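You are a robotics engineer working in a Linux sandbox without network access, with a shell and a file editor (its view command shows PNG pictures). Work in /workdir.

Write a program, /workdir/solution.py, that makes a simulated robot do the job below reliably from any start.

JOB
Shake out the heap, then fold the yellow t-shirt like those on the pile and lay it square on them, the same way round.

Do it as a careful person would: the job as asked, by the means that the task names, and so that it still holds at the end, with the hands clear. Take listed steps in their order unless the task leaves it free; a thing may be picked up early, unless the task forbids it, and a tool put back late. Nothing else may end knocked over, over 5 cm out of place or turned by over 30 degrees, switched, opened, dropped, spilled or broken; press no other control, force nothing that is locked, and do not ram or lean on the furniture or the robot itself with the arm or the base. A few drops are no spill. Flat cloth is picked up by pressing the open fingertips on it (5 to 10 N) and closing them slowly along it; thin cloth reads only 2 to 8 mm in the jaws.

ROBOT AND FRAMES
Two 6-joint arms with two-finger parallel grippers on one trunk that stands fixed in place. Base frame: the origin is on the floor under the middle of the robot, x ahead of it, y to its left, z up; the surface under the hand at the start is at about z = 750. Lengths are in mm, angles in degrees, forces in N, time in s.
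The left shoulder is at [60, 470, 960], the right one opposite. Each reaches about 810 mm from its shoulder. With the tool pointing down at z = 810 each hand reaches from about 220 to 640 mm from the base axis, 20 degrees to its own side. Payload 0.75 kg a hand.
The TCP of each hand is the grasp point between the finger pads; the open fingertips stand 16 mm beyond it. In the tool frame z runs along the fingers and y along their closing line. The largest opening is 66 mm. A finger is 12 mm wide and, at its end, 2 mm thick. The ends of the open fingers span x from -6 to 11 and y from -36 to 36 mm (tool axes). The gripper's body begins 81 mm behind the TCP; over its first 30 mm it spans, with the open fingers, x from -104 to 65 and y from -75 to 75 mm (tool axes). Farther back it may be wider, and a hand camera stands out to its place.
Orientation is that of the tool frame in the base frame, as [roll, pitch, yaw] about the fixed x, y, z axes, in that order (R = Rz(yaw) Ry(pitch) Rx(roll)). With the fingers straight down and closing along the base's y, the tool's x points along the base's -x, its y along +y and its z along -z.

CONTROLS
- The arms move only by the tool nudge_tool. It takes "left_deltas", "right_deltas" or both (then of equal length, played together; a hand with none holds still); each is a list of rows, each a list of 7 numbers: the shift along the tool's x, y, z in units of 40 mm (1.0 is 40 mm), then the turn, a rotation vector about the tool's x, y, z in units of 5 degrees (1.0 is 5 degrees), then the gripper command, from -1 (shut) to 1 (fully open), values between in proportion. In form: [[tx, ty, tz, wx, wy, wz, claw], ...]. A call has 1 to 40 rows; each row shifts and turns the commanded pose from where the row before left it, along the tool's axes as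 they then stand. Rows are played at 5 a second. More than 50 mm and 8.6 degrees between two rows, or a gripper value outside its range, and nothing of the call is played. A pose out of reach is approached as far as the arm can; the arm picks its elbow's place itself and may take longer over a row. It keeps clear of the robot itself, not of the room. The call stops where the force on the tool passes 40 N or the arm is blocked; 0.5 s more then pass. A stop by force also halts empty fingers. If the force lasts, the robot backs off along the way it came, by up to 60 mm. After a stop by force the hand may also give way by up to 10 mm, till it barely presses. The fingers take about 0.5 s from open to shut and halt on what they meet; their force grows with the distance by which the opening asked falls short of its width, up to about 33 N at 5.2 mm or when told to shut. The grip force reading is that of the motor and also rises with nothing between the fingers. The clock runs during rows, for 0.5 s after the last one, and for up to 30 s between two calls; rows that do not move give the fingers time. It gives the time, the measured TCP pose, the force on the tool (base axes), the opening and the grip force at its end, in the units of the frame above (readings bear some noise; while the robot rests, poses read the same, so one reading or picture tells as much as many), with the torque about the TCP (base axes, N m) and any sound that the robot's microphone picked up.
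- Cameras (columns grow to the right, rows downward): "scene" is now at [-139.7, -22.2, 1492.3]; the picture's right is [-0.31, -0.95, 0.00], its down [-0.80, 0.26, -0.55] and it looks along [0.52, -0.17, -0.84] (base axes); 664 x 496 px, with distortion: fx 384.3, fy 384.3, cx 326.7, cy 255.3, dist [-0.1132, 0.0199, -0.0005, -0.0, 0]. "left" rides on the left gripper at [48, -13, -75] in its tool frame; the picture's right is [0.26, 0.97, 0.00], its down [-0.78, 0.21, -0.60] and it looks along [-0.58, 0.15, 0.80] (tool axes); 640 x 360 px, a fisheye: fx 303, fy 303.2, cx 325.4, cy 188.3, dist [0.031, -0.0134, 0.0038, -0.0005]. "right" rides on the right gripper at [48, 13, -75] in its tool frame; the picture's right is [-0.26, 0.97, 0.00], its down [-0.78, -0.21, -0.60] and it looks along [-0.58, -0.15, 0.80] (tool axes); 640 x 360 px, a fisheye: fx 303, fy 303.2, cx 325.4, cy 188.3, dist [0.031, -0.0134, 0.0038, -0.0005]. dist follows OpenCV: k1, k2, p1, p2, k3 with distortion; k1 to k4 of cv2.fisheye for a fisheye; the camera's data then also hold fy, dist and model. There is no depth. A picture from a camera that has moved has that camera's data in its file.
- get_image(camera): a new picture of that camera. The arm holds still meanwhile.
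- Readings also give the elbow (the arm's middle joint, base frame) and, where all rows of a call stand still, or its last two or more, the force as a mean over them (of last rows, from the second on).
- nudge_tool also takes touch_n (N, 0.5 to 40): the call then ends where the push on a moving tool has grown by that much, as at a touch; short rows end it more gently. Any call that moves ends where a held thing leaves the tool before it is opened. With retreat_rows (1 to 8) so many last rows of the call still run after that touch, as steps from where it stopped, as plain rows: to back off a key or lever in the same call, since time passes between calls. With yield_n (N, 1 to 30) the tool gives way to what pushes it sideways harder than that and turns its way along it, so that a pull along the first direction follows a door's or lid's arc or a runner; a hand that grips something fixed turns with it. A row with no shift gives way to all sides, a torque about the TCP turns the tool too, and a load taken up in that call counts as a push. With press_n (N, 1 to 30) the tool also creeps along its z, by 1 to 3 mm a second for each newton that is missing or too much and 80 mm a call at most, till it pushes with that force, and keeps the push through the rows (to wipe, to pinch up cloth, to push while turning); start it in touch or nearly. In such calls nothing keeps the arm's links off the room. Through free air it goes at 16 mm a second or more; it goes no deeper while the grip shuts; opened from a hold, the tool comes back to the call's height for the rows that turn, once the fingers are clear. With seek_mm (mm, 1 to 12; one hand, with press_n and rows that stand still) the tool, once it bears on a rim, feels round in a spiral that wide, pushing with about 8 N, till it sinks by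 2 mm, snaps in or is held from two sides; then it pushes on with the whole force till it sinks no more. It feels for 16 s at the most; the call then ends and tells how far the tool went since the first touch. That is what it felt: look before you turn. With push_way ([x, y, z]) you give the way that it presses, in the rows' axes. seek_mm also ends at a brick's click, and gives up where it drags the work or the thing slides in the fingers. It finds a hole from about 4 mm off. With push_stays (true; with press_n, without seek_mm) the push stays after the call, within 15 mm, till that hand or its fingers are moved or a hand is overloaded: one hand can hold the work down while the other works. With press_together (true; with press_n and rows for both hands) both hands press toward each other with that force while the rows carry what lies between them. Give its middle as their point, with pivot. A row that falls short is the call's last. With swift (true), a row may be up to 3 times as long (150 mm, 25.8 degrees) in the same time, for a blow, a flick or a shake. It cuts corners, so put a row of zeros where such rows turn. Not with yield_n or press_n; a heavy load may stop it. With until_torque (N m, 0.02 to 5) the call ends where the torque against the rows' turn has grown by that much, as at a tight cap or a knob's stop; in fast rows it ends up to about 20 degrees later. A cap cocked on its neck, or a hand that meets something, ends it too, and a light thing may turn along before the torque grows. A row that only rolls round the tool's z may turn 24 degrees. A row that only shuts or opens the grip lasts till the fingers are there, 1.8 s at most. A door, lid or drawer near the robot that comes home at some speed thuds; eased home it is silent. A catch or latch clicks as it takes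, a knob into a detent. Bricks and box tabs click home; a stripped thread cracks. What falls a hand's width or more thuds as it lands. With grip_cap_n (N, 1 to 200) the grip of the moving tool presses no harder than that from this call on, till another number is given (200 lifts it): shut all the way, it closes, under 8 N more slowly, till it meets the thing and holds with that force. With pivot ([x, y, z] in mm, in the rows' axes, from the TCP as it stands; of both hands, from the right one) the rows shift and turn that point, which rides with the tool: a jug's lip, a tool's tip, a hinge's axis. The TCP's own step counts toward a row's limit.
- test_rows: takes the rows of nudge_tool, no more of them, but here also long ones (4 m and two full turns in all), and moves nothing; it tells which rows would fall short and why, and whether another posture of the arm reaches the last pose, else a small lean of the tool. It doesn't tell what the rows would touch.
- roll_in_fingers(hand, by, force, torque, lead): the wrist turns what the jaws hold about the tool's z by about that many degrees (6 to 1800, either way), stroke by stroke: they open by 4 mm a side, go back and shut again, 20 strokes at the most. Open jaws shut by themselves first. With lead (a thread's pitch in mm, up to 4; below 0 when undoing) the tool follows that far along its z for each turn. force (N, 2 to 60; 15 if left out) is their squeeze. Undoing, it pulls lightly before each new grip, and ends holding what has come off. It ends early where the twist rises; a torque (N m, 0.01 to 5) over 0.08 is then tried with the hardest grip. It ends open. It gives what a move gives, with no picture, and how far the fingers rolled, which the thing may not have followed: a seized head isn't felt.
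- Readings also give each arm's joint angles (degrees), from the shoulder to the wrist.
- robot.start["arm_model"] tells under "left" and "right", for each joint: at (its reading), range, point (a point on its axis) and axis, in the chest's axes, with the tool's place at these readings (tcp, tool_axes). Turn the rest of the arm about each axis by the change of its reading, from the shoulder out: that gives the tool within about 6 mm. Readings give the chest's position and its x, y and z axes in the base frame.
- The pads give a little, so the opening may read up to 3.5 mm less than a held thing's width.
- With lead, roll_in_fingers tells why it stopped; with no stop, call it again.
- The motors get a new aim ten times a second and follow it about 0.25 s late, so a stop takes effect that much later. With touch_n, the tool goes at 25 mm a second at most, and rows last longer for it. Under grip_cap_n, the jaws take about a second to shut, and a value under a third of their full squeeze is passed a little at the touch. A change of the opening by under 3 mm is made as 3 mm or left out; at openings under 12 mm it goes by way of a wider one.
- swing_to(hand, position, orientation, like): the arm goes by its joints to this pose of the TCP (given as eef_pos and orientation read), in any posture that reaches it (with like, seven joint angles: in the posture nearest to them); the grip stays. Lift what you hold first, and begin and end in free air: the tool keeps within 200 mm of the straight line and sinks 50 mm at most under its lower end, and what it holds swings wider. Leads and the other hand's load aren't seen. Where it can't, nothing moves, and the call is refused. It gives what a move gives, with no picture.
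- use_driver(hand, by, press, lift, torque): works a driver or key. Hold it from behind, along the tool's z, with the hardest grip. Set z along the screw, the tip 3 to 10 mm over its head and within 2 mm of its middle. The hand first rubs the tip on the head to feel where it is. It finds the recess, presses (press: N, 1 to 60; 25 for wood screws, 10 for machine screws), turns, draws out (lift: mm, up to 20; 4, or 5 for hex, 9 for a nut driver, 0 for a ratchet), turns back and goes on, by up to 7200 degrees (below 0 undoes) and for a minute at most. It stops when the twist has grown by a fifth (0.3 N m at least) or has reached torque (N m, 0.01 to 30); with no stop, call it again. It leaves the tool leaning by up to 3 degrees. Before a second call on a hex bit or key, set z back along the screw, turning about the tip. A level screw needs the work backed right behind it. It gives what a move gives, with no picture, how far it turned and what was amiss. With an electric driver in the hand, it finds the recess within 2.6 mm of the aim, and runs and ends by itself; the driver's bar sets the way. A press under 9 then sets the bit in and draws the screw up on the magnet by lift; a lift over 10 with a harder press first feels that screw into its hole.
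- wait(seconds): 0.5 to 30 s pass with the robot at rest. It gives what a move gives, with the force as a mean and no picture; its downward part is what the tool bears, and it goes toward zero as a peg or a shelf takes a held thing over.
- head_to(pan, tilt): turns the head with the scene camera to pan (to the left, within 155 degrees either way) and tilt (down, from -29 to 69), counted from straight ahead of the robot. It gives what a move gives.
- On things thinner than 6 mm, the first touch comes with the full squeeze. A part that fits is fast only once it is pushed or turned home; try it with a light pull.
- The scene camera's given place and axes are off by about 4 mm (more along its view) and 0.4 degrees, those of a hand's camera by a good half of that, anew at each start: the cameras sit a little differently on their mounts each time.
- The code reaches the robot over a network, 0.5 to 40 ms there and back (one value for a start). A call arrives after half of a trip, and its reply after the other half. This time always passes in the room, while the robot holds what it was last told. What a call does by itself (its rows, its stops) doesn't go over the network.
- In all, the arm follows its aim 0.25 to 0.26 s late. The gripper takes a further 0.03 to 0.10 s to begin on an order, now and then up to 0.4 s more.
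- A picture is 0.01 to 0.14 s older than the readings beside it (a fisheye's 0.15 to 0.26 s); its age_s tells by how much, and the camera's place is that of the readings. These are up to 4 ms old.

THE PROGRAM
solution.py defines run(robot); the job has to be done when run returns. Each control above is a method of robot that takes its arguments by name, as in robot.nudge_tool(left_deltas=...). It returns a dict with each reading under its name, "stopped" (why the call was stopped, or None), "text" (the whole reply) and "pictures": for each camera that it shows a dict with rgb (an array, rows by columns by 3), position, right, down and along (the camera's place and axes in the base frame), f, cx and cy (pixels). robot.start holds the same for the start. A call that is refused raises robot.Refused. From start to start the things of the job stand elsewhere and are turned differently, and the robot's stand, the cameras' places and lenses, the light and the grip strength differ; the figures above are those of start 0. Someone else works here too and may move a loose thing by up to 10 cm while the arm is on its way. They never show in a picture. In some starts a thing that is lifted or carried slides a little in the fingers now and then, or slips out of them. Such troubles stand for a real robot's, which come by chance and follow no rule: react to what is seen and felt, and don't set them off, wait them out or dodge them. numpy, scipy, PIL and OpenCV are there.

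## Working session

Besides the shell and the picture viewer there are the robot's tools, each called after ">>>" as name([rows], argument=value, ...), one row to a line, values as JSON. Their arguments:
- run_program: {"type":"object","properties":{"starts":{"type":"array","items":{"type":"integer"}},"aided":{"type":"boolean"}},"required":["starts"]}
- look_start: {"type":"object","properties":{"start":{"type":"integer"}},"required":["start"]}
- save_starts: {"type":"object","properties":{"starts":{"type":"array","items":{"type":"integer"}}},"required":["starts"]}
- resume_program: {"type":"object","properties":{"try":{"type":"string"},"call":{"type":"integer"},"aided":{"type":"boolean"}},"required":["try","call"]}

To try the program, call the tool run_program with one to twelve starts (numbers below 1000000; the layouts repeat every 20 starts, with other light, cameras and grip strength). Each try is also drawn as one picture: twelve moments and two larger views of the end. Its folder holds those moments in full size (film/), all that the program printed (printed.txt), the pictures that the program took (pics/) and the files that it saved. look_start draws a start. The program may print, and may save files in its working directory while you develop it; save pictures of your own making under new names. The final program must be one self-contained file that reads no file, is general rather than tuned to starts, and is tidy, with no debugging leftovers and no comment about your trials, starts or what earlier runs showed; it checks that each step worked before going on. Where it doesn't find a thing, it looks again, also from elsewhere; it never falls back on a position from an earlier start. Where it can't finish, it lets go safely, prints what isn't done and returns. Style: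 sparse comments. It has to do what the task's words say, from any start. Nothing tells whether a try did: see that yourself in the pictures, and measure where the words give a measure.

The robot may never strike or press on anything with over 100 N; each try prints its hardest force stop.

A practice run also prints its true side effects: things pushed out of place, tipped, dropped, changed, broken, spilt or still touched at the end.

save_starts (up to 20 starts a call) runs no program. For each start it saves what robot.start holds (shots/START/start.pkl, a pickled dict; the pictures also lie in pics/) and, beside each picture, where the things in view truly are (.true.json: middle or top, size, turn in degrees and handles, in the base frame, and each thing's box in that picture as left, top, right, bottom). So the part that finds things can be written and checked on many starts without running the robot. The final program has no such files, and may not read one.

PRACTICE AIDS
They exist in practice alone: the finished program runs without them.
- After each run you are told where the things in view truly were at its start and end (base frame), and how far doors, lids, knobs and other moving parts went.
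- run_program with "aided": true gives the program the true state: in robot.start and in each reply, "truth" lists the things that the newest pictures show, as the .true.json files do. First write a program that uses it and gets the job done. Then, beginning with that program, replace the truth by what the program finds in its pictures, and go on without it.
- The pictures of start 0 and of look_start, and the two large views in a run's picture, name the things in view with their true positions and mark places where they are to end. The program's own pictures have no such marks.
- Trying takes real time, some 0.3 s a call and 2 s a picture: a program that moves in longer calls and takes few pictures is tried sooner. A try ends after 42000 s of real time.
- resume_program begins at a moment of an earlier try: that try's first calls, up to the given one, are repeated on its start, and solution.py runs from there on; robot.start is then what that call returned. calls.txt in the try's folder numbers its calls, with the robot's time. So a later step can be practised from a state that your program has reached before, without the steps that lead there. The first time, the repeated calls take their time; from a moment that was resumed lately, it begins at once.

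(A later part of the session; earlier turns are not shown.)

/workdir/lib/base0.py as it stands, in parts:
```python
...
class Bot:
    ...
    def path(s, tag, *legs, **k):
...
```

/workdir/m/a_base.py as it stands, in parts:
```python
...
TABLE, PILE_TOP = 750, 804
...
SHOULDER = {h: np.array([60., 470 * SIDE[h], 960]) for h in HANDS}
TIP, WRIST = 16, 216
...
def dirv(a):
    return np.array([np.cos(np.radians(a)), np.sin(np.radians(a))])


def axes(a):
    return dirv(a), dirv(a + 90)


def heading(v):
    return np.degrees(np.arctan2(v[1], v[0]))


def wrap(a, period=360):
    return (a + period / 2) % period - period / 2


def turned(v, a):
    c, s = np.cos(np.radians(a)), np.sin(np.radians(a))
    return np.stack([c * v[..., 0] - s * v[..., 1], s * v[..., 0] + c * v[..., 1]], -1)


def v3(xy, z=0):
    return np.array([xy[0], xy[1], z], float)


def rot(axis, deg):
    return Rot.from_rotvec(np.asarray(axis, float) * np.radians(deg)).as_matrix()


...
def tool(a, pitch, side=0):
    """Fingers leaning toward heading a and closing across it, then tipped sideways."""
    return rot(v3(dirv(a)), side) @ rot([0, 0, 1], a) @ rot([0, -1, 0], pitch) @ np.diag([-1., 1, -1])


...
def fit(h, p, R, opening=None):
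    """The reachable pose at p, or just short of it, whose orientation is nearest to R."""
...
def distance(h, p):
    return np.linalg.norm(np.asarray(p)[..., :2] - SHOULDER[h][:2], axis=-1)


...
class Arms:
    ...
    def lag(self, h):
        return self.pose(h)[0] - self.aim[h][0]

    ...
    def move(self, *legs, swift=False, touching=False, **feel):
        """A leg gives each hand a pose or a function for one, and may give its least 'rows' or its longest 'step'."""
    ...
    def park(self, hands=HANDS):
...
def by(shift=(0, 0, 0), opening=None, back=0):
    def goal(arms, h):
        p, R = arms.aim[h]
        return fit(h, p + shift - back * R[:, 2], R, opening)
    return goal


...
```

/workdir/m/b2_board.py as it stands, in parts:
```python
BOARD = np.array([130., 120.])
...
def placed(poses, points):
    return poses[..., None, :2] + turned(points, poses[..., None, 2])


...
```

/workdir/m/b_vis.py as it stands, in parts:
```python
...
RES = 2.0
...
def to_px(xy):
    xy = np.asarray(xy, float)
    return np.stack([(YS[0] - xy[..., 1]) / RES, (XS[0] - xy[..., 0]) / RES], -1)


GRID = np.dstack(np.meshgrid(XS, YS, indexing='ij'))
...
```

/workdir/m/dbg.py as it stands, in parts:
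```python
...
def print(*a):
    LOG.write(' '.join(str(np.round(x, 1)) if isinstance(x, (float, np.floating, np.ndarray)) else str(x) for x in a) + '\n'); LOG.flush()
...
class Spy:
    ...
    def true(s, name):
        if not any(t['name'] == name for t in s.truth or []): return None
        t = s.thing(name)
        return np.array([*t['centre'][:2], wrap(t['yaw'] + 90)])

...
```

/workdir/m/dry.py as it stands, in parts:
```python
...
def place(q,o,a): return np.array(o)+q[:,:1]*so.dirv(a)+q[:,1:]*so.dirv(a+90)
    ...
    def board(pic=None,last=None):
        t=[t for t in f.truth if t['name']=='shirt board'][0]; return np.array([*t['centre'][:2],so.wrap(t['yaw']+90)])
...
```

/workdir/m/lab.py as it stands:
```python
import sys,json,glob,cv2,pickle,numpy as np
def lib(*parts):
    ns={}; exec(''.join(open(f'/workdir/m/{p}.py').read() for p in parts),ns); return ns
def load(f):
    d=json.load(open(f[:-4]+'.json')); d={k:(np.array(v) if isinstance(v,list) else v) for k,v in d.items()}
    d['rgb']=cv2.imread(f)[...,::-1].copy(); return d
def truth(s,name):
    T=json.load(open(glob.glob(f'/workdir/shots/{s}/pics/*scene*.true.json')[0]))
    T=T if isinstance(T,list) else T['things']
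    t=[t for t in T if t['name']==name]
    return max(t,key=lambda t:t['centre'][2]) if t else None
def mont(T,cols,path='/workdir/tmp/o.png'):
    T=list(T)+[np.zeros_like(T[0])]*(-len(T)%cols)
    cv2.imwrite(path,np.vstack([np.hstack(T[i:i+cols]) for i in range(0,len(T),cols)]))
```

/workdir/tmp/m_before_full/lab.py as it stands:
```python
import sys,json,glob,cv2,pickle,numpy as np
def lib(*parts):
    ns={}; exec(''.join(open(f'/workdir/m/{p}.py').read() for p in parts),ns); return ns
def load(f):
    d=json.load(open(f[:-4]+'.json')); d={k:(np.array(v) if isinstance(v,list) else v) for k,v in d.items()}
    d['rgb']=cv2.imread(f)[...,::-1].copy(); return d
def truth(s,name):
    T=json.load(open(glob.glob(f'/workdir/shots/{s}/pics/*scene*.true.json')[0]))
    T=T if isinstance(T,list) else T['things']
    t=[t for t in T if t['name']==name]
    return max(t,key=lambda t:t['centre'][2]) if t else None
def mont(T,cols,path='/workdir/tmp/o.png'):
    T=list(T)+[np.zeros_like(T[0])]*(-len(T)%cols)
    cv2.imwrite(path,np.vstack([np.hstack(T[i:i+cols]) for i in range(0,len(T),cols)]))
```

View /workdir/tmp/o.png

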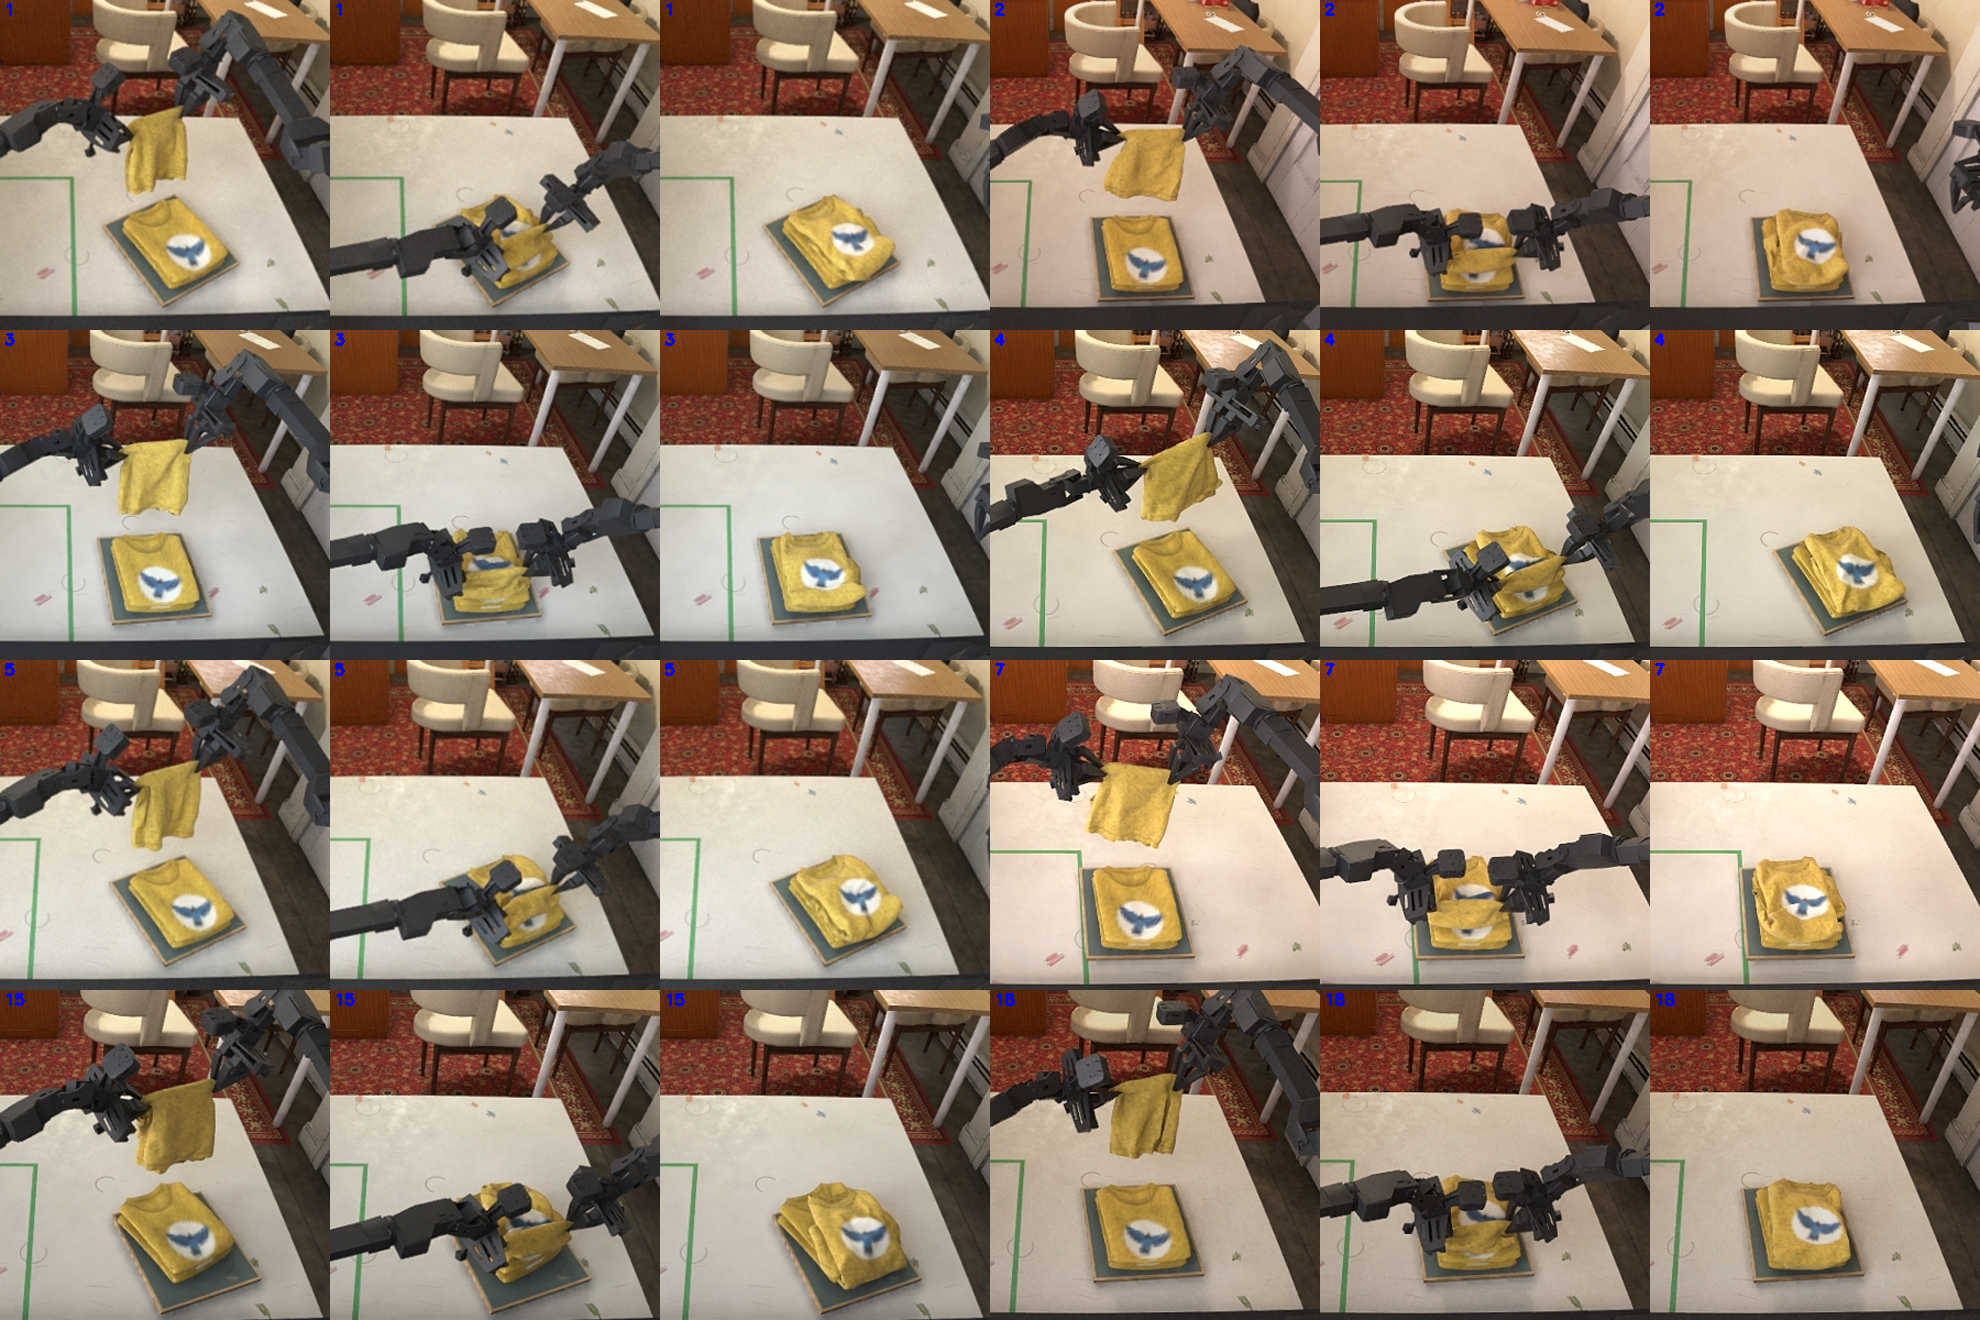

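```bash
cd /workdir; for s in 0 1 2 3 5 7 9 15 18; do echo -n "$s: "; grep -A1 "get_image.*\.s " runs/036_start$s/log.txt | awk '/get_image/{split($3,a,"<"); tag=a[2]; if(a[1]!="look"&&a[1]!="survey")tag=a[1]} /^    T /{match($0,/\] [0-9.]+ [0-9.]+ \|/); split(substr($0,RSTART+2,RLENGTH-4),b," "); printf "%s %d; ", substr(tag,1,6), b[2]}' | cut -c1-330; echo; done; python3 - <<'E'
import json,glob
f=sorted(glob.glob('/workdir/shots/1/pics/*scene*.true.json'))[0]
print(json.dumps(json.load(open(f)))[:2500])
E
```

```text
0: slide_ 850; slide_ 774; slide_ 784; edge 784; edge 783; edge 789; edge 789; fold_h 789; fold_h 940; fold_h 808; fold_h 805; packet 794; shake_ 794; slide_ 818; slide_ 821; slide_ 817; slide_ 808; slide_ 796; slide_ 789; slide_ 781; slide_ 795; slide_ 786; slide_ 782; slide_ 772; slide_ 808; inspec 786; 

1: slide_ 850; slide_ 774; slide_ 777; edge 777; edge 779; edge 788; edge 788; fold_h 788; fold_h 941; fold_h 805; fold_h 797; packet 795; slide_ 795; slide_ 795; turn_o 795; turn_o 1057; turn_o 869; slide_ 850; slide_ 850; check_ 850; inspec 850; 

2: slide_ 850; slide_ 781; slide_ 779; edge 779; edge 779; edge 786; edge 786; fold_h 786; fold_h 935; fold_h 812; fold_h 809; packet 804; slide_ 804; slide_ 804; slide_ 804; slide_ 804; turn_o 804; turn_o 1059; turn_o 862; slide_ 857; slide_ 857; check_ 857; inspec 857; 

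3: slide_ 850; slide_ 775; slide_ 796; edge 796; edge 796; edge 791; edge 791; fold_h 791; fold_h 954; fold_h 819; fold_h 807; packet 795; slide_ 795; slide_ 795; slide_ 795; slide_ 795; turn_o 795; turn_o 1061; turn_o 867; slide_ 857; slide_ 856; slide_ 857; check_ 857; inspec 857; 

5: slide_ 850; slide_ 850; slide_ 778; slide_ 777; edge 777; edge 789; edge 789; edge 789; fold_h 789; fold_h 930; fold_h 801; fold_h 798; packet 790; slide_ 790; slide_ 790; turn_o 790; turn_o 1069; turn_o 862; slide_ 847; slide_ 847; slide_ 847; check_ 847; inspec 847; 

7: slide_ 850; slide_ 779; slide_ 769; edge 769; edge 779; edge 795; edge 795; fold_h 795; fold_h 962; fold_h 817; fold_h 815; packet 816; slide_ 816; slide_ 816; slide_ 816; slide_ 816; turn_o 816; turn_o 1072; turn_o 865; slide_ 860; slide_ 859; slide_ 859; check_ 859; inspec 859; 

9: slide_ 850; slide_ 776; slide_ 778; edge 778; edge 779; edge 784; edge 784; fold_h 784; fold_h 939; fold_h 813; fold_h 811; packet 812; shake_ 812; slide_ 800; slide_ 800; slide_ 790; slide_ 782; slide_ 780; slide_ 777; edge 777; edge 786; edge 786; edge 786; edge 786; fold_h 786; fold_h 929; fold_h 802; packet 794; shake_ 794; 

15: slide_ 850; slide_ 850; slide_ 782; slide_ 787; edge 787; edge 788; edge 780; edge 780; edge 780; edge 780; fold_h 780; fold_h 928; fold_h 813; fold_h 812; packet 811; slide_ 811; slide_ 811; slide_ 811; turn_o 811; turn_o 1067; turn_o 864; slide_ 846; slide_ 846; slide_ 846; slide_ 846; check_ 846; inspec 846; 

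18: slide_ 850; slide_ 788; slide_ 776; edge 776; edge 784; edge 796; edge 796; fold_h 796; fold_h 944; fold_h 807; fold_h 801; packet 803; slide_ 803; slide_ 803; slide_ 803; turn_o 803; turn_o 1073; turn_o 867; slide_ 846; slide_ 846; slide_ 843; slide_ 843; slide_ 843; check_ 843; inspec 843; 

{"time_s": 0.0, "things": [{"name": "t-shirt", "centre": [488.0, -6.0, 780.0], "corners": [[535.0, -125.0, 752.0], [595.0, 17.0, 751.0], [461.0, 101.0, 759.0], [389.0, 8.0, 811.0]], "top_z": 850.0, "own_corners": [[462.0, -9.0, 762.0], [482.0, -23.0, 751.0], [527.0, -105.0, 751.0], [484.0, 98.0, 766.0]], "lies_open": 0.22, "neck": [542.0, 2.0, 752.0], "box": [216, 269, 292, 329]}, {"name": "folded t-shirt", "centre": [458.0, -376.0, 793.0], "size": [189.0, 229.0, 21.0], "yaw": -65.0, "tilt": 0, "foot_top_z": [783.0, 804.0], "box": [338, 238, 426, 303]}, {"name": "folded t-shirt", "centre": [459.0, -378.0, 772.0], "size": [189.0, 229.0, 21.0], "yaw": -66.0, "tilt": 0, "foot_top_z": [760.0, 784.0], "box": [338, 268, 425, 309]}, {"name": "shirt board", "centre": [457.0, -375.0, 756.0], "size": [240.0, 260.0, 12.0], "yaw": -65.0, "tilt": 0, "foot_top_z": [750.0, 762.0], "box": [321, 236, 438, 327]}]}
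```

```bash
cd /workdir; cp m/c_push.py m/c_push_036.bak; cp m/d_job.py m/d_job_036.bak; cat > m/c_push.py <<'E'


# ---------------------------------------------------------------- sliding the board

RIM = np.array([(x, y) for x in (-1, -.5, 0, .5, 1) for y in (-1, -.5, 0, .5, 1) if max(abs(x), abs(y)) == 1]) * BOARD
FINGERS = np.array([(-24., -36), (-24, 0), (-24, 36)])
FIRST, SPACING = np.array([330., -555, -52.5]), np.array([15, 15, 7.5])
POSES = FIRST + SPACING * np.moveaxis(np.indices((17, 29, 15)), 0, -1)
HOPELESS = 30.


def compose(p, d):
    return np.concatenate([placed(p, d[..., None, :2])[..., 0, :], p[..., 2:] + d[..., 2:]], -1)


def stroke_table():
    """Contact points with their edge's normal, and the board's motion every 10 mm, in the board's frame."""
    contacts, motions = [], []
    for edge in range(4):
        e, n = axes(90 * edge)
        for along in np.linspace(-80, 80, 9):
            a = np.degrees(-along / 20000) * 10 * np.arange(28)
            contacts.append([*(along * n - BOARD[edge % 2] * e), 90 * edge])
            motions.append(np.column_stack([np.cumsum([[0, 0], *turned(10 * e, (a[1:] + a[:-1]) / 2)], 0), a]))
    return np.array(contacts)[:, None], np.array(motions)


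CONTACTS, MOTIONS = stroke_table()


def clearance(mask):
    d = ndi.distance_transform_edt(mask == 0) * RES if mask.any() else np.full(mask.shape, 999.)

    def at(xy):
        c = np.round(to_px(xy)).astype(int)
        return d[c[..., 1].clip(0, d.shape[0] - 1), c[..., 0].clip(0, d.shape[1] - 1)]
    return at


def clearance_of(polygon):
    return clearance(cv2.fillPoly(np.zeros(GRID.shape[:2], np.uint8), [to_px(polygon).astype(np.int32)], 1))


def can_push(K, pitch):
    w = K[..., :2] - turned(np.array([WRIST * np.sin(np.radians(pitch)), 0]), K[..., 2]) - SHOULDER['right'][:2]
    z = TABLE + WRIST * np.cos(np.radians(pitch)) - SHOULDER['right'][2]
    d, ahead = np.sqrt((w ** 2).sum(-1) + z * z), np.cos(np.radians(K[..., 2]))
    return (d > 208) & (d < 574) & (K[..., 0] - (24 + 2.6 * pitch) * ahead > 256 - 20 * abs(ahead))


def off_radial(K):
    return abs(wrap(K[..., 2] - heading(np.moveaxis(K[..., :2] - SHOULDER['right'][:2], -1, 0))))


def strokes_from(poses, every=1):
    """The board's and the right hand's poses along every stroke, and what it costs to go that far."""
    Q = compose(poses[..., None, None, :], MOTIONS[:, ::every])
    K = compose(Q, CONTACTS)
    leaning, upright = (np.logical_and.accumulate(can_push(K, pitch), -1) for pitch in (14, 0))
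    # Pushed straight away from the shoulder, the fingertips dive and jam on the table.
    off = np.minimum.accumulate(off_radial(K) + np.arange(K.shape[-2]).clip(0, 8 / every) * every, -1)
    cost = np.where(leaning, 1, 1.5) + np.maximum(75 - off, 0) / 8
    return Q, K, np.where((leaning | upright) & (off > 59), cost, np.inf)


def read(values, Q):
    return ndi.map_coordinates(values, np.moveaxis((Q - FIRST) / SPACING, -1, 0), order=1, cval=HOPELESS)


class Slider:
    """Reckons from which poses of the board a goal can be reached by strokes, and at what cost."""

    def __init__(self):
        Q, _, cost = strokes_from(POSES.reshape(-1, 3), 2)
        possible = np.nonzero(cost < np.inf)
        self.start, self.end, self.cost = possible[0], Q[possible], cost[possible]

    def values(self, goal):
        best = np.minimum(goal(POSES), HOPELESS)
        for _ in range(4):
            np.minimum.at(best.reshape(-1), self.start, self.cost + read(ndi.gaussian_filter(best, .4), self.end))
        return best


def plan_stroke(pose, goal, values, off_cloth, on_table):
    """The hand's poses along the best stroke, or None if staying is better."""
    Q, K, cost = strokes_from(pose)
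    rim, fingers = placed(Q, RIM), placed(K[:, :1], FINGERS)
    free = (off_cloth(fingers).min(-1) > 14) & (on_table(fingers).min(-1) > 6)
    for room, least in ((off_cloth(rim), 10), (on_table(rim), 20), (rim[..., 0], 200)):
        free = free & (room.min(-1) >= min(room[0, 0].min(), least))
    cost = np.where(np.logical_and.accumulate(free, 1), cost + read(ndi.gaussian_filter(values, .4), Q), np.inf)[:, 2:]
    i, j = np.unravel_index(cost.argmin(), cost.shape)
    return K[i, :j + 3] if cost[i, j] < min(goal(pose), HOPELESS) else None


def stroke(arms, K, h='right'):
    """Pushes the board's edge with both fingertips along the poses K."""
    pitch = 14 if can_push(K, 14).all() else 0
    flip, way = rot([0, 0, 1], 180 * (off_radial(K[0]) > 95)), dirv(K[-1, 2])

    def at(k, back, z):
        pose = v3(k[:2] - back * dirv(k[2]), z), tool(k[2], pitch) @ flip, 66
        return {h: fit(h, *pose)} if z > 900 else {h: pose, 'step': 46 if z > 770 else 25}
    arms.move(at(K[0], 24, 900 + 1), at(K[0], 24, 790), {}, at(K[0], 24, 753), touching=True)
    if arms.pose(h)[0][2] < 761:
        z = 753 + np.clip(.4 * (arms.state[h + '_contact_force'][2] - 4), 0, 4) * (off_radial(K[0]) < 85)
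        arms.move(at(K[0], 24, z), *[at(k, 3, z) for k in [*K[:-1:2], K[-1]]], {}, touching=True)
        behind = np.clip(-arms.lag(h)[:2] @ way, 0, 20)
        if behind > 4:
            arms.move(at(K[-1], 3 - behind, z), touching=True)
    arms.move({h: by(v3(-22 * way, 8))}, {h: by(v3(-10 * way, 170))})
    arms.park()


def stretch_of_left(Q):
    """How far the left hand has to reach to lay the shirt on a board."""
    return distance('left', placed(Q, np.array([[140., 70], [-20, 70]]))).max(-1)


def astray(Q, home):
    """1 where a board would no longer count as in its place."""
    return np.maximum(np.linalg.norm(Q[..., :2] - home[:2], axis=-1) / 50, abs(Q[..., 2] - home[2]) / 30)
E
cat > m/t_plan.py <<'E'
import sys,time; sys.path.insert(0,'/workdir/m')
from lab import *
n=lib('a_base','b_vis','b2_board','c_push'); globals().update({k:v for k,v in n.items() if not k.startswith('__')})
H=[(400,-417,-9),(457,-375,25),(427,-331,-31),(419,-434,29),(455,-352,25),(435,-306,-3),(497,-311,-27),(371,-382,16),(467,-337,-3),(382,-352,-4),None,(423,-391,10),(418,-234,27),(470,-339,23),(382,-438,10),(484,-300,30),(493,-348,-14),(407,-327,3),(503,-329,-17),(401,-466,-1)]
HEM = np.array([632., 5])
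FLAT_SHIRT = np.array([(10, 165), (-270, 165), (-290, 205), (-430, 205),(-430, -205), (-290, -205), (-270, -165), (10, -165)])
PACKET=np.array([(-110,95),(-370,95),(-370,-95),(-110,-95)])
t=time.time(); S=Slider(); print('init',time.time()-t,len(S.start))
table=clearance(1-((GRID[...,1]>-640)&(GRID[...,0]<900)&(GRID[...,0]>195)).astype(np.uint8))
flat,pack,none=clearance_of(HEM+FLAT_SHIRT),clearance_of(HEM+PACKET),clearance(np.zeros(GRID.shape[:2],np.uint8))
rng=np.random.default_rng(1); N=int(sys.argv[1])
for s,h in enumerate(H):
    if not h: continue
    home=np.array(h,float); t=time.time()
    back=lambda Q:(astray(Q,home)/.62)**4
    Vb=S.values(back)
    near=lambda Q:read(Vb,Q)+(np.maximum(stretch_of_left(Q)-765,0)/22)**2*1+np.maximum(12-pack(placed(Q,RIM)).min(-1),0)
    Vn=S.values(near)
    room=lambda Q:read(Vn,Q)+np.maximum(5-flat(placed(Q,RIM)),0).sum(-1)
    Vr=S.values(room); dt=time.time()-t
    R=[]
    for k in range(N):
        b=home.copy(); log=[]; cnt=[]; ends=[]
        for goal,V,cl in ((room,Vr,none),(near,Vn,pack),(back,Vb,none)):
            for c in range(8):
                K=plan_stroke(b+rng.normal(0,[2,2,.5]),goal,V,cl,table)
                if K is None: break
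                d=K[-1,2]-K[0,2]; L=np.linalg.norm(K[-1,:2]-K[0,:2]); b=np.r_[K[-1,:2]+turned(b[:2]-K[0,:2],d)+rng.normal(0,5+L/60,2),b[2]+d+rng.normal(0,2.5)]
                log.append(f"[off {off_radial(K[0]):.0f} p{14*can_push(K,14).all()} -> {b.round().astype(int).tolist()}]")
            cnt.append(c); ends.append(b.copy()); log.append('|')
        R.append((sum(cnt),stretch_of_left(ends[1]),astray(b,home),flat(placed(ends[0],RIM)).min()))
        if k==0: first=' '.join(log)
    R=np.array(R); print(s,h,f'dt {dt:.1f} V {read(Vr,home[None])[0]:.1f} strokes {R[:,0].mean():.1f} max {R[:,0].max():.0f} stretch {R[:,1].mean():.0f} max {R[:,1].max():.0f} astray {R[:,2].mean():.2f} max {R[:,2].max():.2f} room {R[:,3].min():.0f}\n      ',first)
E
sed -i 's/return ndi.map_coordinates(values, np.moveaxis((Q - FIRST) \/ SPACING, -1, 0), order=1, cval=HOPELESS)/index = ((Q - FIRST) \/ SPACING).reshape(-1, 3).T\n    return ndi.map_coordinates(values, index, order=1, cval=HOPELESS).reshape(Q.shape[:-1])/' m/c_push.py; time python3 m/t_plan.py 30
```

```text
init 1.1205785274505615 1812367
0 (400, -417, -9) dt 0.8 V 2.3 strokes 2.0 max 2 stretch 759 max 778 astray 0.21 max 0.53 room 78
       | [off 92 p14 -> [379, -273, 24]] | [off 111 p14 -> [401, -421, -11]] |
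1 (457, -375, 25) dt 0.9 V 2.2 strokes 2.0 max 2 stretch 764 max 787 astray 0.23 max 0.46 room 52
       | [off 115 p14 -> [408, -289, 32]] | [off 102 p14 -> [447, -388, 23]] |
2 (427, -331, -31) dt 0.8 V 4.5 strokes 5.1 max 9 stretch 764 max 788 astray 1.19 max 4.70 room 98
       [off 157 p14 -> [372, -459, -6]] | [off 103 p14 -> [370, -241, 13]] [off 133 p14 -> [383, -271, 23]] | [off 111 p14 -> [402, -434, -18]] [off 88 p14 -> [439, -323, -22]] |
3 (419, -434, 29) dt 0.9 V 2.1 strokes 2.7 max 7 stretch 766 max 788 astray 0.45 max 5.33 room 106
       | [off 132 p14 -> [364, -248, 3]] | [off 139 p14 -> [404, -424, 17]] |
4 (455, -352, 25) dt 0.9 V 2.3 strokes 2.3 max 3 stretch 766 max 784 astray 0.21 max 0.40 room 28
       | [off 113 p14 -> [422, -277, 29]] | [off 105 p14 -> [458, -344, 25]] |
5 (435, -306, -3) dt 0.9 V 4.0 strokes 3.8 max 5 stretch 765 max 782 astray 0.40 max 0.64 room 62
       [off 135 p14 -> [455, -407, 13]] | [off 109 p14 -> [421, -265, 25]] | [off 107 p14 -> [448, -325, 16]] |
6 (497, -311, -27) dt 0.9 V 4.6 strokes 4.6 max 8 stretch 768 max 783 astray 0.81 max 5.60 room 140
       [off 153 p14 -> [483, -457, 6]] | [off 109 p14 -> [423, -266, 30]] [off 106 p14 -> [429, -288, 33]] | [off 98 p14 -> [462, -453, -7]] [off 98 p14 -> [499, -312, -14]] |
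7 (371, -382, 16) dt 0.9 V 2.1 strokes 3.8 max 7 stretch 771 max 788 astray 0.33 max 0.52 room 66
       | [off 107 p14 -> [367, -416, 9]] [off 112 p14 -> [364, -234, 2]] | [off 139 p14 -> [387, -371, 10]] |
8 (467, -337, -3) dt 0.9 V 4.1 strokes 4.7 max 11 stretch 770 max 791 astray 0.65 max 4.91 room 10
       [off 123 p14 -> [448, -464, -15]] | [off 92 p14 -> [433, -286, 25]] [off 103 p14 -> [434, -264, 30]] [off 103 p14 -> [445, -285, 29]] | [off 101 p14 -> [481, -360, 11]] |
9 (382, -352, -4) dt 0.9 V 2.4 strokes 2.2 max 4 stretch 765 max 786 astray 0.26 max 0.51 room 24
       | [off 87 p14 -> [369, -268, 17]] | [off 117 p14 -> [376, -344, 0]] |
11 (423, -391, 10) dt 0.9 V 2.2 strokes 2.0 max 2 stretch 761 max 782 astray 0.23 max 0.49 room 84
       | [off 104 p14 -> [396, -289, 20]] | [off 112 p14 -> [422, -392, 4]] |
12 (418, -234, 27) dt 0.9 V 3.5 strokes 3.4 max 5 stretch 773 max 790 astray 0.24 max 0.55 room 18
       [off 111 p14 -> [504, -363, 24]] | [off 113 p14 -> [465, -268, 31]] [off 102 p14 -> [513, -319, 53]] [off 140 p14 -> [457, -285, 40]] | [off 124 p14 -> [422, -229, 23]] |
13 (470, -339, 23) dt 0.9 V 2.6 strokes 2.2 max 4 stretch 773 max 782 astray 0.22 max 0.42 room 18
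       | [off 108 p14 -> [444, -272, 28]] | [off 103 p14 -> [469, -340, 22]] |
14 (382, -438, 10) dt 0.9 V 2.1 strokes 2.4 max 5 stretch 777 max 795 astray 0.26 max 0.55 room 122
       | [off 115 p14 -> [375, -251, -2]] [off 151 p14 -> [347, -245, 1]] | [off 140 p14 -> [346, -264, 3]] [off 138 p14 -> [375, -435, 13]] |
15 (484, -300, 30) dt 0.9 V 4.2 strokes 2.8 max 5 stretch 790 max 802 astray 0.41 max 0.66 room 36
       [off 97 p14 -> [524, -375, 30]] | [off 121 p14 -> [468, -270, 34]] | [off 97 p14 -> [491, -290, 29]] |
16 (493, -348, -14) dt 0.9 V 4.2 strokes 4.9 max 9 stretch 769 max 784 astray 0.77 max 5.08 room 40
       | [off 137 p14 -> [486, -474, 13]] [off 116 p14 -> [396, -288, 37]] | [off 99 p14 -> [467, -489, -1]] [off 172 p0 -> [443, -477, -6]] [off 105 p14 -> [468, -349, -22]] |
17 (407, -327, 3) dt 0.9 V 2.7 strokes 2.1 max 4 stretch 772 max 788 astray 0.22 max 0.58 room 10
       | [off 89 p14 -> [393, -257, 16]] | [off 116 p14 -> [400, -330, 2]] |
18 (503, -329, -17) dt 0.9 V 4.3 strokes 5.7 max 10 stretch 779 max 1064 astray 1.38 max 5.19 room 16
       | [off 140 p14 -> [490, -479, 10]] [off 114 p14 -> [429, -277, 36]] | [off 97 p14 -> [489, -454, 3]] [off 109 p14 -> [508, -323, -7]] |
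19 (401, -466, -1) dt 0.8 V 2.1 strokes 2.2 max 3 stretch 770 max 789 astray 0.31 max 0.64 room 144
       | [off 106 p14 -> [393, -225, 14]] [off 171 p14 -> [370, -235, 5]] | [off 135 p14 -> [381, -478, 6]] |
real	0m22.751s
user	0m21.278s
sys	0m1.659s
```

```bash
cd /workdir; cat m/t_table.py; cat m/lab.py; sed -i 's/        if k==0: first=.*/        if k==0 or astray(b,home)>.9 or stretch_of_left(ends[1])>800: first=" ".join(log)/' m/t_plan.py; python3 m/t_plan.py 30 | grep -A1 -E "^(2|3|6|8|15|16|18) "
```

```text
import sys; sys.path.insert(0,'/workdir/m')
from lab import *
n=lib('a_base','b_vis','b2_board'); T=[]
fs=[]
for s in range(20):
    c=sorted(glob.glob(f'/workdir/runs/*_start{s}/pics/00[1-4]_scene.png'))
    fs.append(c[-1] if c else glob.glob(f'/workdir/shots/{s}/pics/*scene.png')[0])
for s,f in enumerate(fs):
    pic=load(f); im=n['top_view'](pic,750); v=(im[...,::-1]*200).clip(0,255).astype(np.uint8).copy()
    if 'table_mask' in n:
        m=n['table_mask'](pic); cv2.drawContours(v,cv2.findContours(m,0,1)[0],-1,(0,0,255),2)
    b=n['find_board'](pic)
    if b is not None: cv2.polylines(v,[n['to_px'](n['corners'](b,130,120)).astype(np.int32)],True,(255,0,0),2)
    v=cv2.resize(v,None,fx=.6,fy=.6,interpolation=cv2.INTER_AREA); cv2.putText(v,f'{s} {f.split("/")[3]} {None if b is None else b.round()}',(4,14),0,.5,(0,255,255),2); T.append(v)
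mont(T,4)
import sys,json,glob,cv2,pickle,numpy as np
def lib(*parts):
    ns={}; exec(''.join(open(f'/workdir/m/{p}.py').read() for p in parts),ns); return ns
def load(f):
    d=json.load(open(f[:-4]+'.json')); d={k:(np.array(v) if isinstance(v,list) else v) for k,v in d.items()}
    d['rgb']=cv2.imread(f)[...,::-1].copy(); return d
def truth(s,name):
    T=json.load(open(glob.glob(f'/workdir/shots/{s}/pics/*scene*.true.json')[0]))
    T=T if isinstance(T,list) else T['things']
    t=[t for t in T if t['name']==name]
    return max(t,key=lambda t:t['centre'][2]) if t else None
def mont(T,cols,path='/workdir/tmp/o.png'):
    T=list(T)+[np.zeros_like(T[0])]*(-len(T)%cols)
    cv2.imwrite(path,np.vstack([np.hstack(T[i:i+cols]) for i in range(0,len(T),cols)]))
2 (427, -331, -31) dt 0.8 V 4.5 strokes 5.1 max 9 stretch 764 max 788 astray 1.19 max 4.70 room 98
       [off 157 p14 -> [380, -442, -9]] | [off 98 p14 -> [380, -253, 11]] | [off 126 p14 -> [401, -499, -3]] [off 176 p14 -> [378, -502, -7]] [off 178 p14 -> [356, -495, -6]] [off 169 p14 -> [338, -494, 0]] |
3 (419, -434, 29) dt 0.8 V 2.1 strokes 2.7 max 7 stretch 766 max 788 astray 0.45 max 5.33 room 106
       | [off 131 p14 -> [338, -242, 3]] | [off 138 p14 -> [333, -262, 0]] [off 72 p14 -> [325, -184, -2]] |
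--
6 (497, -311, -27) dt 0.8 V 4.6 strokes 4.6 max 8 stretch 768 max 783 astray 0.81 max 5.60 room 140
       [off 152 p14 -> [465, -477, 10]] | [off 114 p14 -> [370, -305, 33]] | [off 102 p14 -> [425, -519, -1]] [off 177 p14 -> [401, -518, -2]] [off 101 p14 -> [398, -552, -9]] [off 175 p14 -> [388, -551, -8]] [off 173 p14 -> [376, -541, -10]] [off 179 p14 -> [362, -535, -11]] |
--
8 (467, -337, -3) dt 0.8 V 4.1 strokes 4.7 max 11 stretch 770 max 791 astray 0.65 max 4.91 room 10
       [off 122 p14 -> [461, -477, -10]] | [off 98 p14 -> [467, -451, -9]] [off 94 p14 -> [416, -306, 24]] [off 104 p14 -> [400, -274, 33]] | [off 103 p14 -> [493, -503, 6]] [off 166 p0 -> [452, -512, 2]] [off 165 p0 -> [430, -514, -1]] [off 175 p14 -> [407, -512, -8]] [off 106 p14 -> [397, -552, -19]] [off 173 p14 -> [370, -540, -14]] [off 174 p14 -> [348, -533, -10]] [off 113 p14 -> [353, -554, -7]] |
--
15 (484, -300, 30) dt 0.8 V 4.2 strokes 2.8 max 5 stretch 790 max 802 astray 0.41 max 0.66 room 36
       [off 97 p14 -> [533, -373, 37]] | [off 128 p14 -> [470, -267, 29]] [off 104 p14 -> [482, -288, 35]] | |
16 (493, -348, -14) dt 0.8 V 4.2 strokes 4.9 max 9 stretch 769 max 784 astray 0.77 max 5.08 room 40
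       | [off 137 p14 -> [484, -479, 13]] [off 117 p14 -> [386, -308, 40]] | [off 95 p14 -> [462, -497, 5]] [off 165 p0 -> [437, -495, -3]] [off 178 p14 -> [411, -499, -6]] [off 179 p14 -> [393, -500, -6]] [off 178 p14 -> [373, -493, -7]] [off 114 p14 -> [383, -438, -25]] [off 82 p14 -> [398, -231, 19]] [off 121 p14 -> [469, -456, 20]] |
--
18 (503, -329, -17) dt 0.9 V 4.3 strokes 5.7 max 10 stretch 779 max 1064 astray 1.38 max 5.19 room 16
       | [off 140 p14 -> [495, -480, 13]] [off 117 p14 -> [389, -285, 38]] | [off 100 p14 -> [461, -502, 0]] [off 177 p0 -> [447, -511, -4]] [off 179 p14 -> [419, -502, -7]] [off 178 p14 -> [392, -503, -11]] [off 110 p14 -> [390, -560, -26]] [off 168 p14 -> [367, -550, -22]] |
```

```bash
cd /workdir; python3 m/t_table.py
```

```text
(no output)
```

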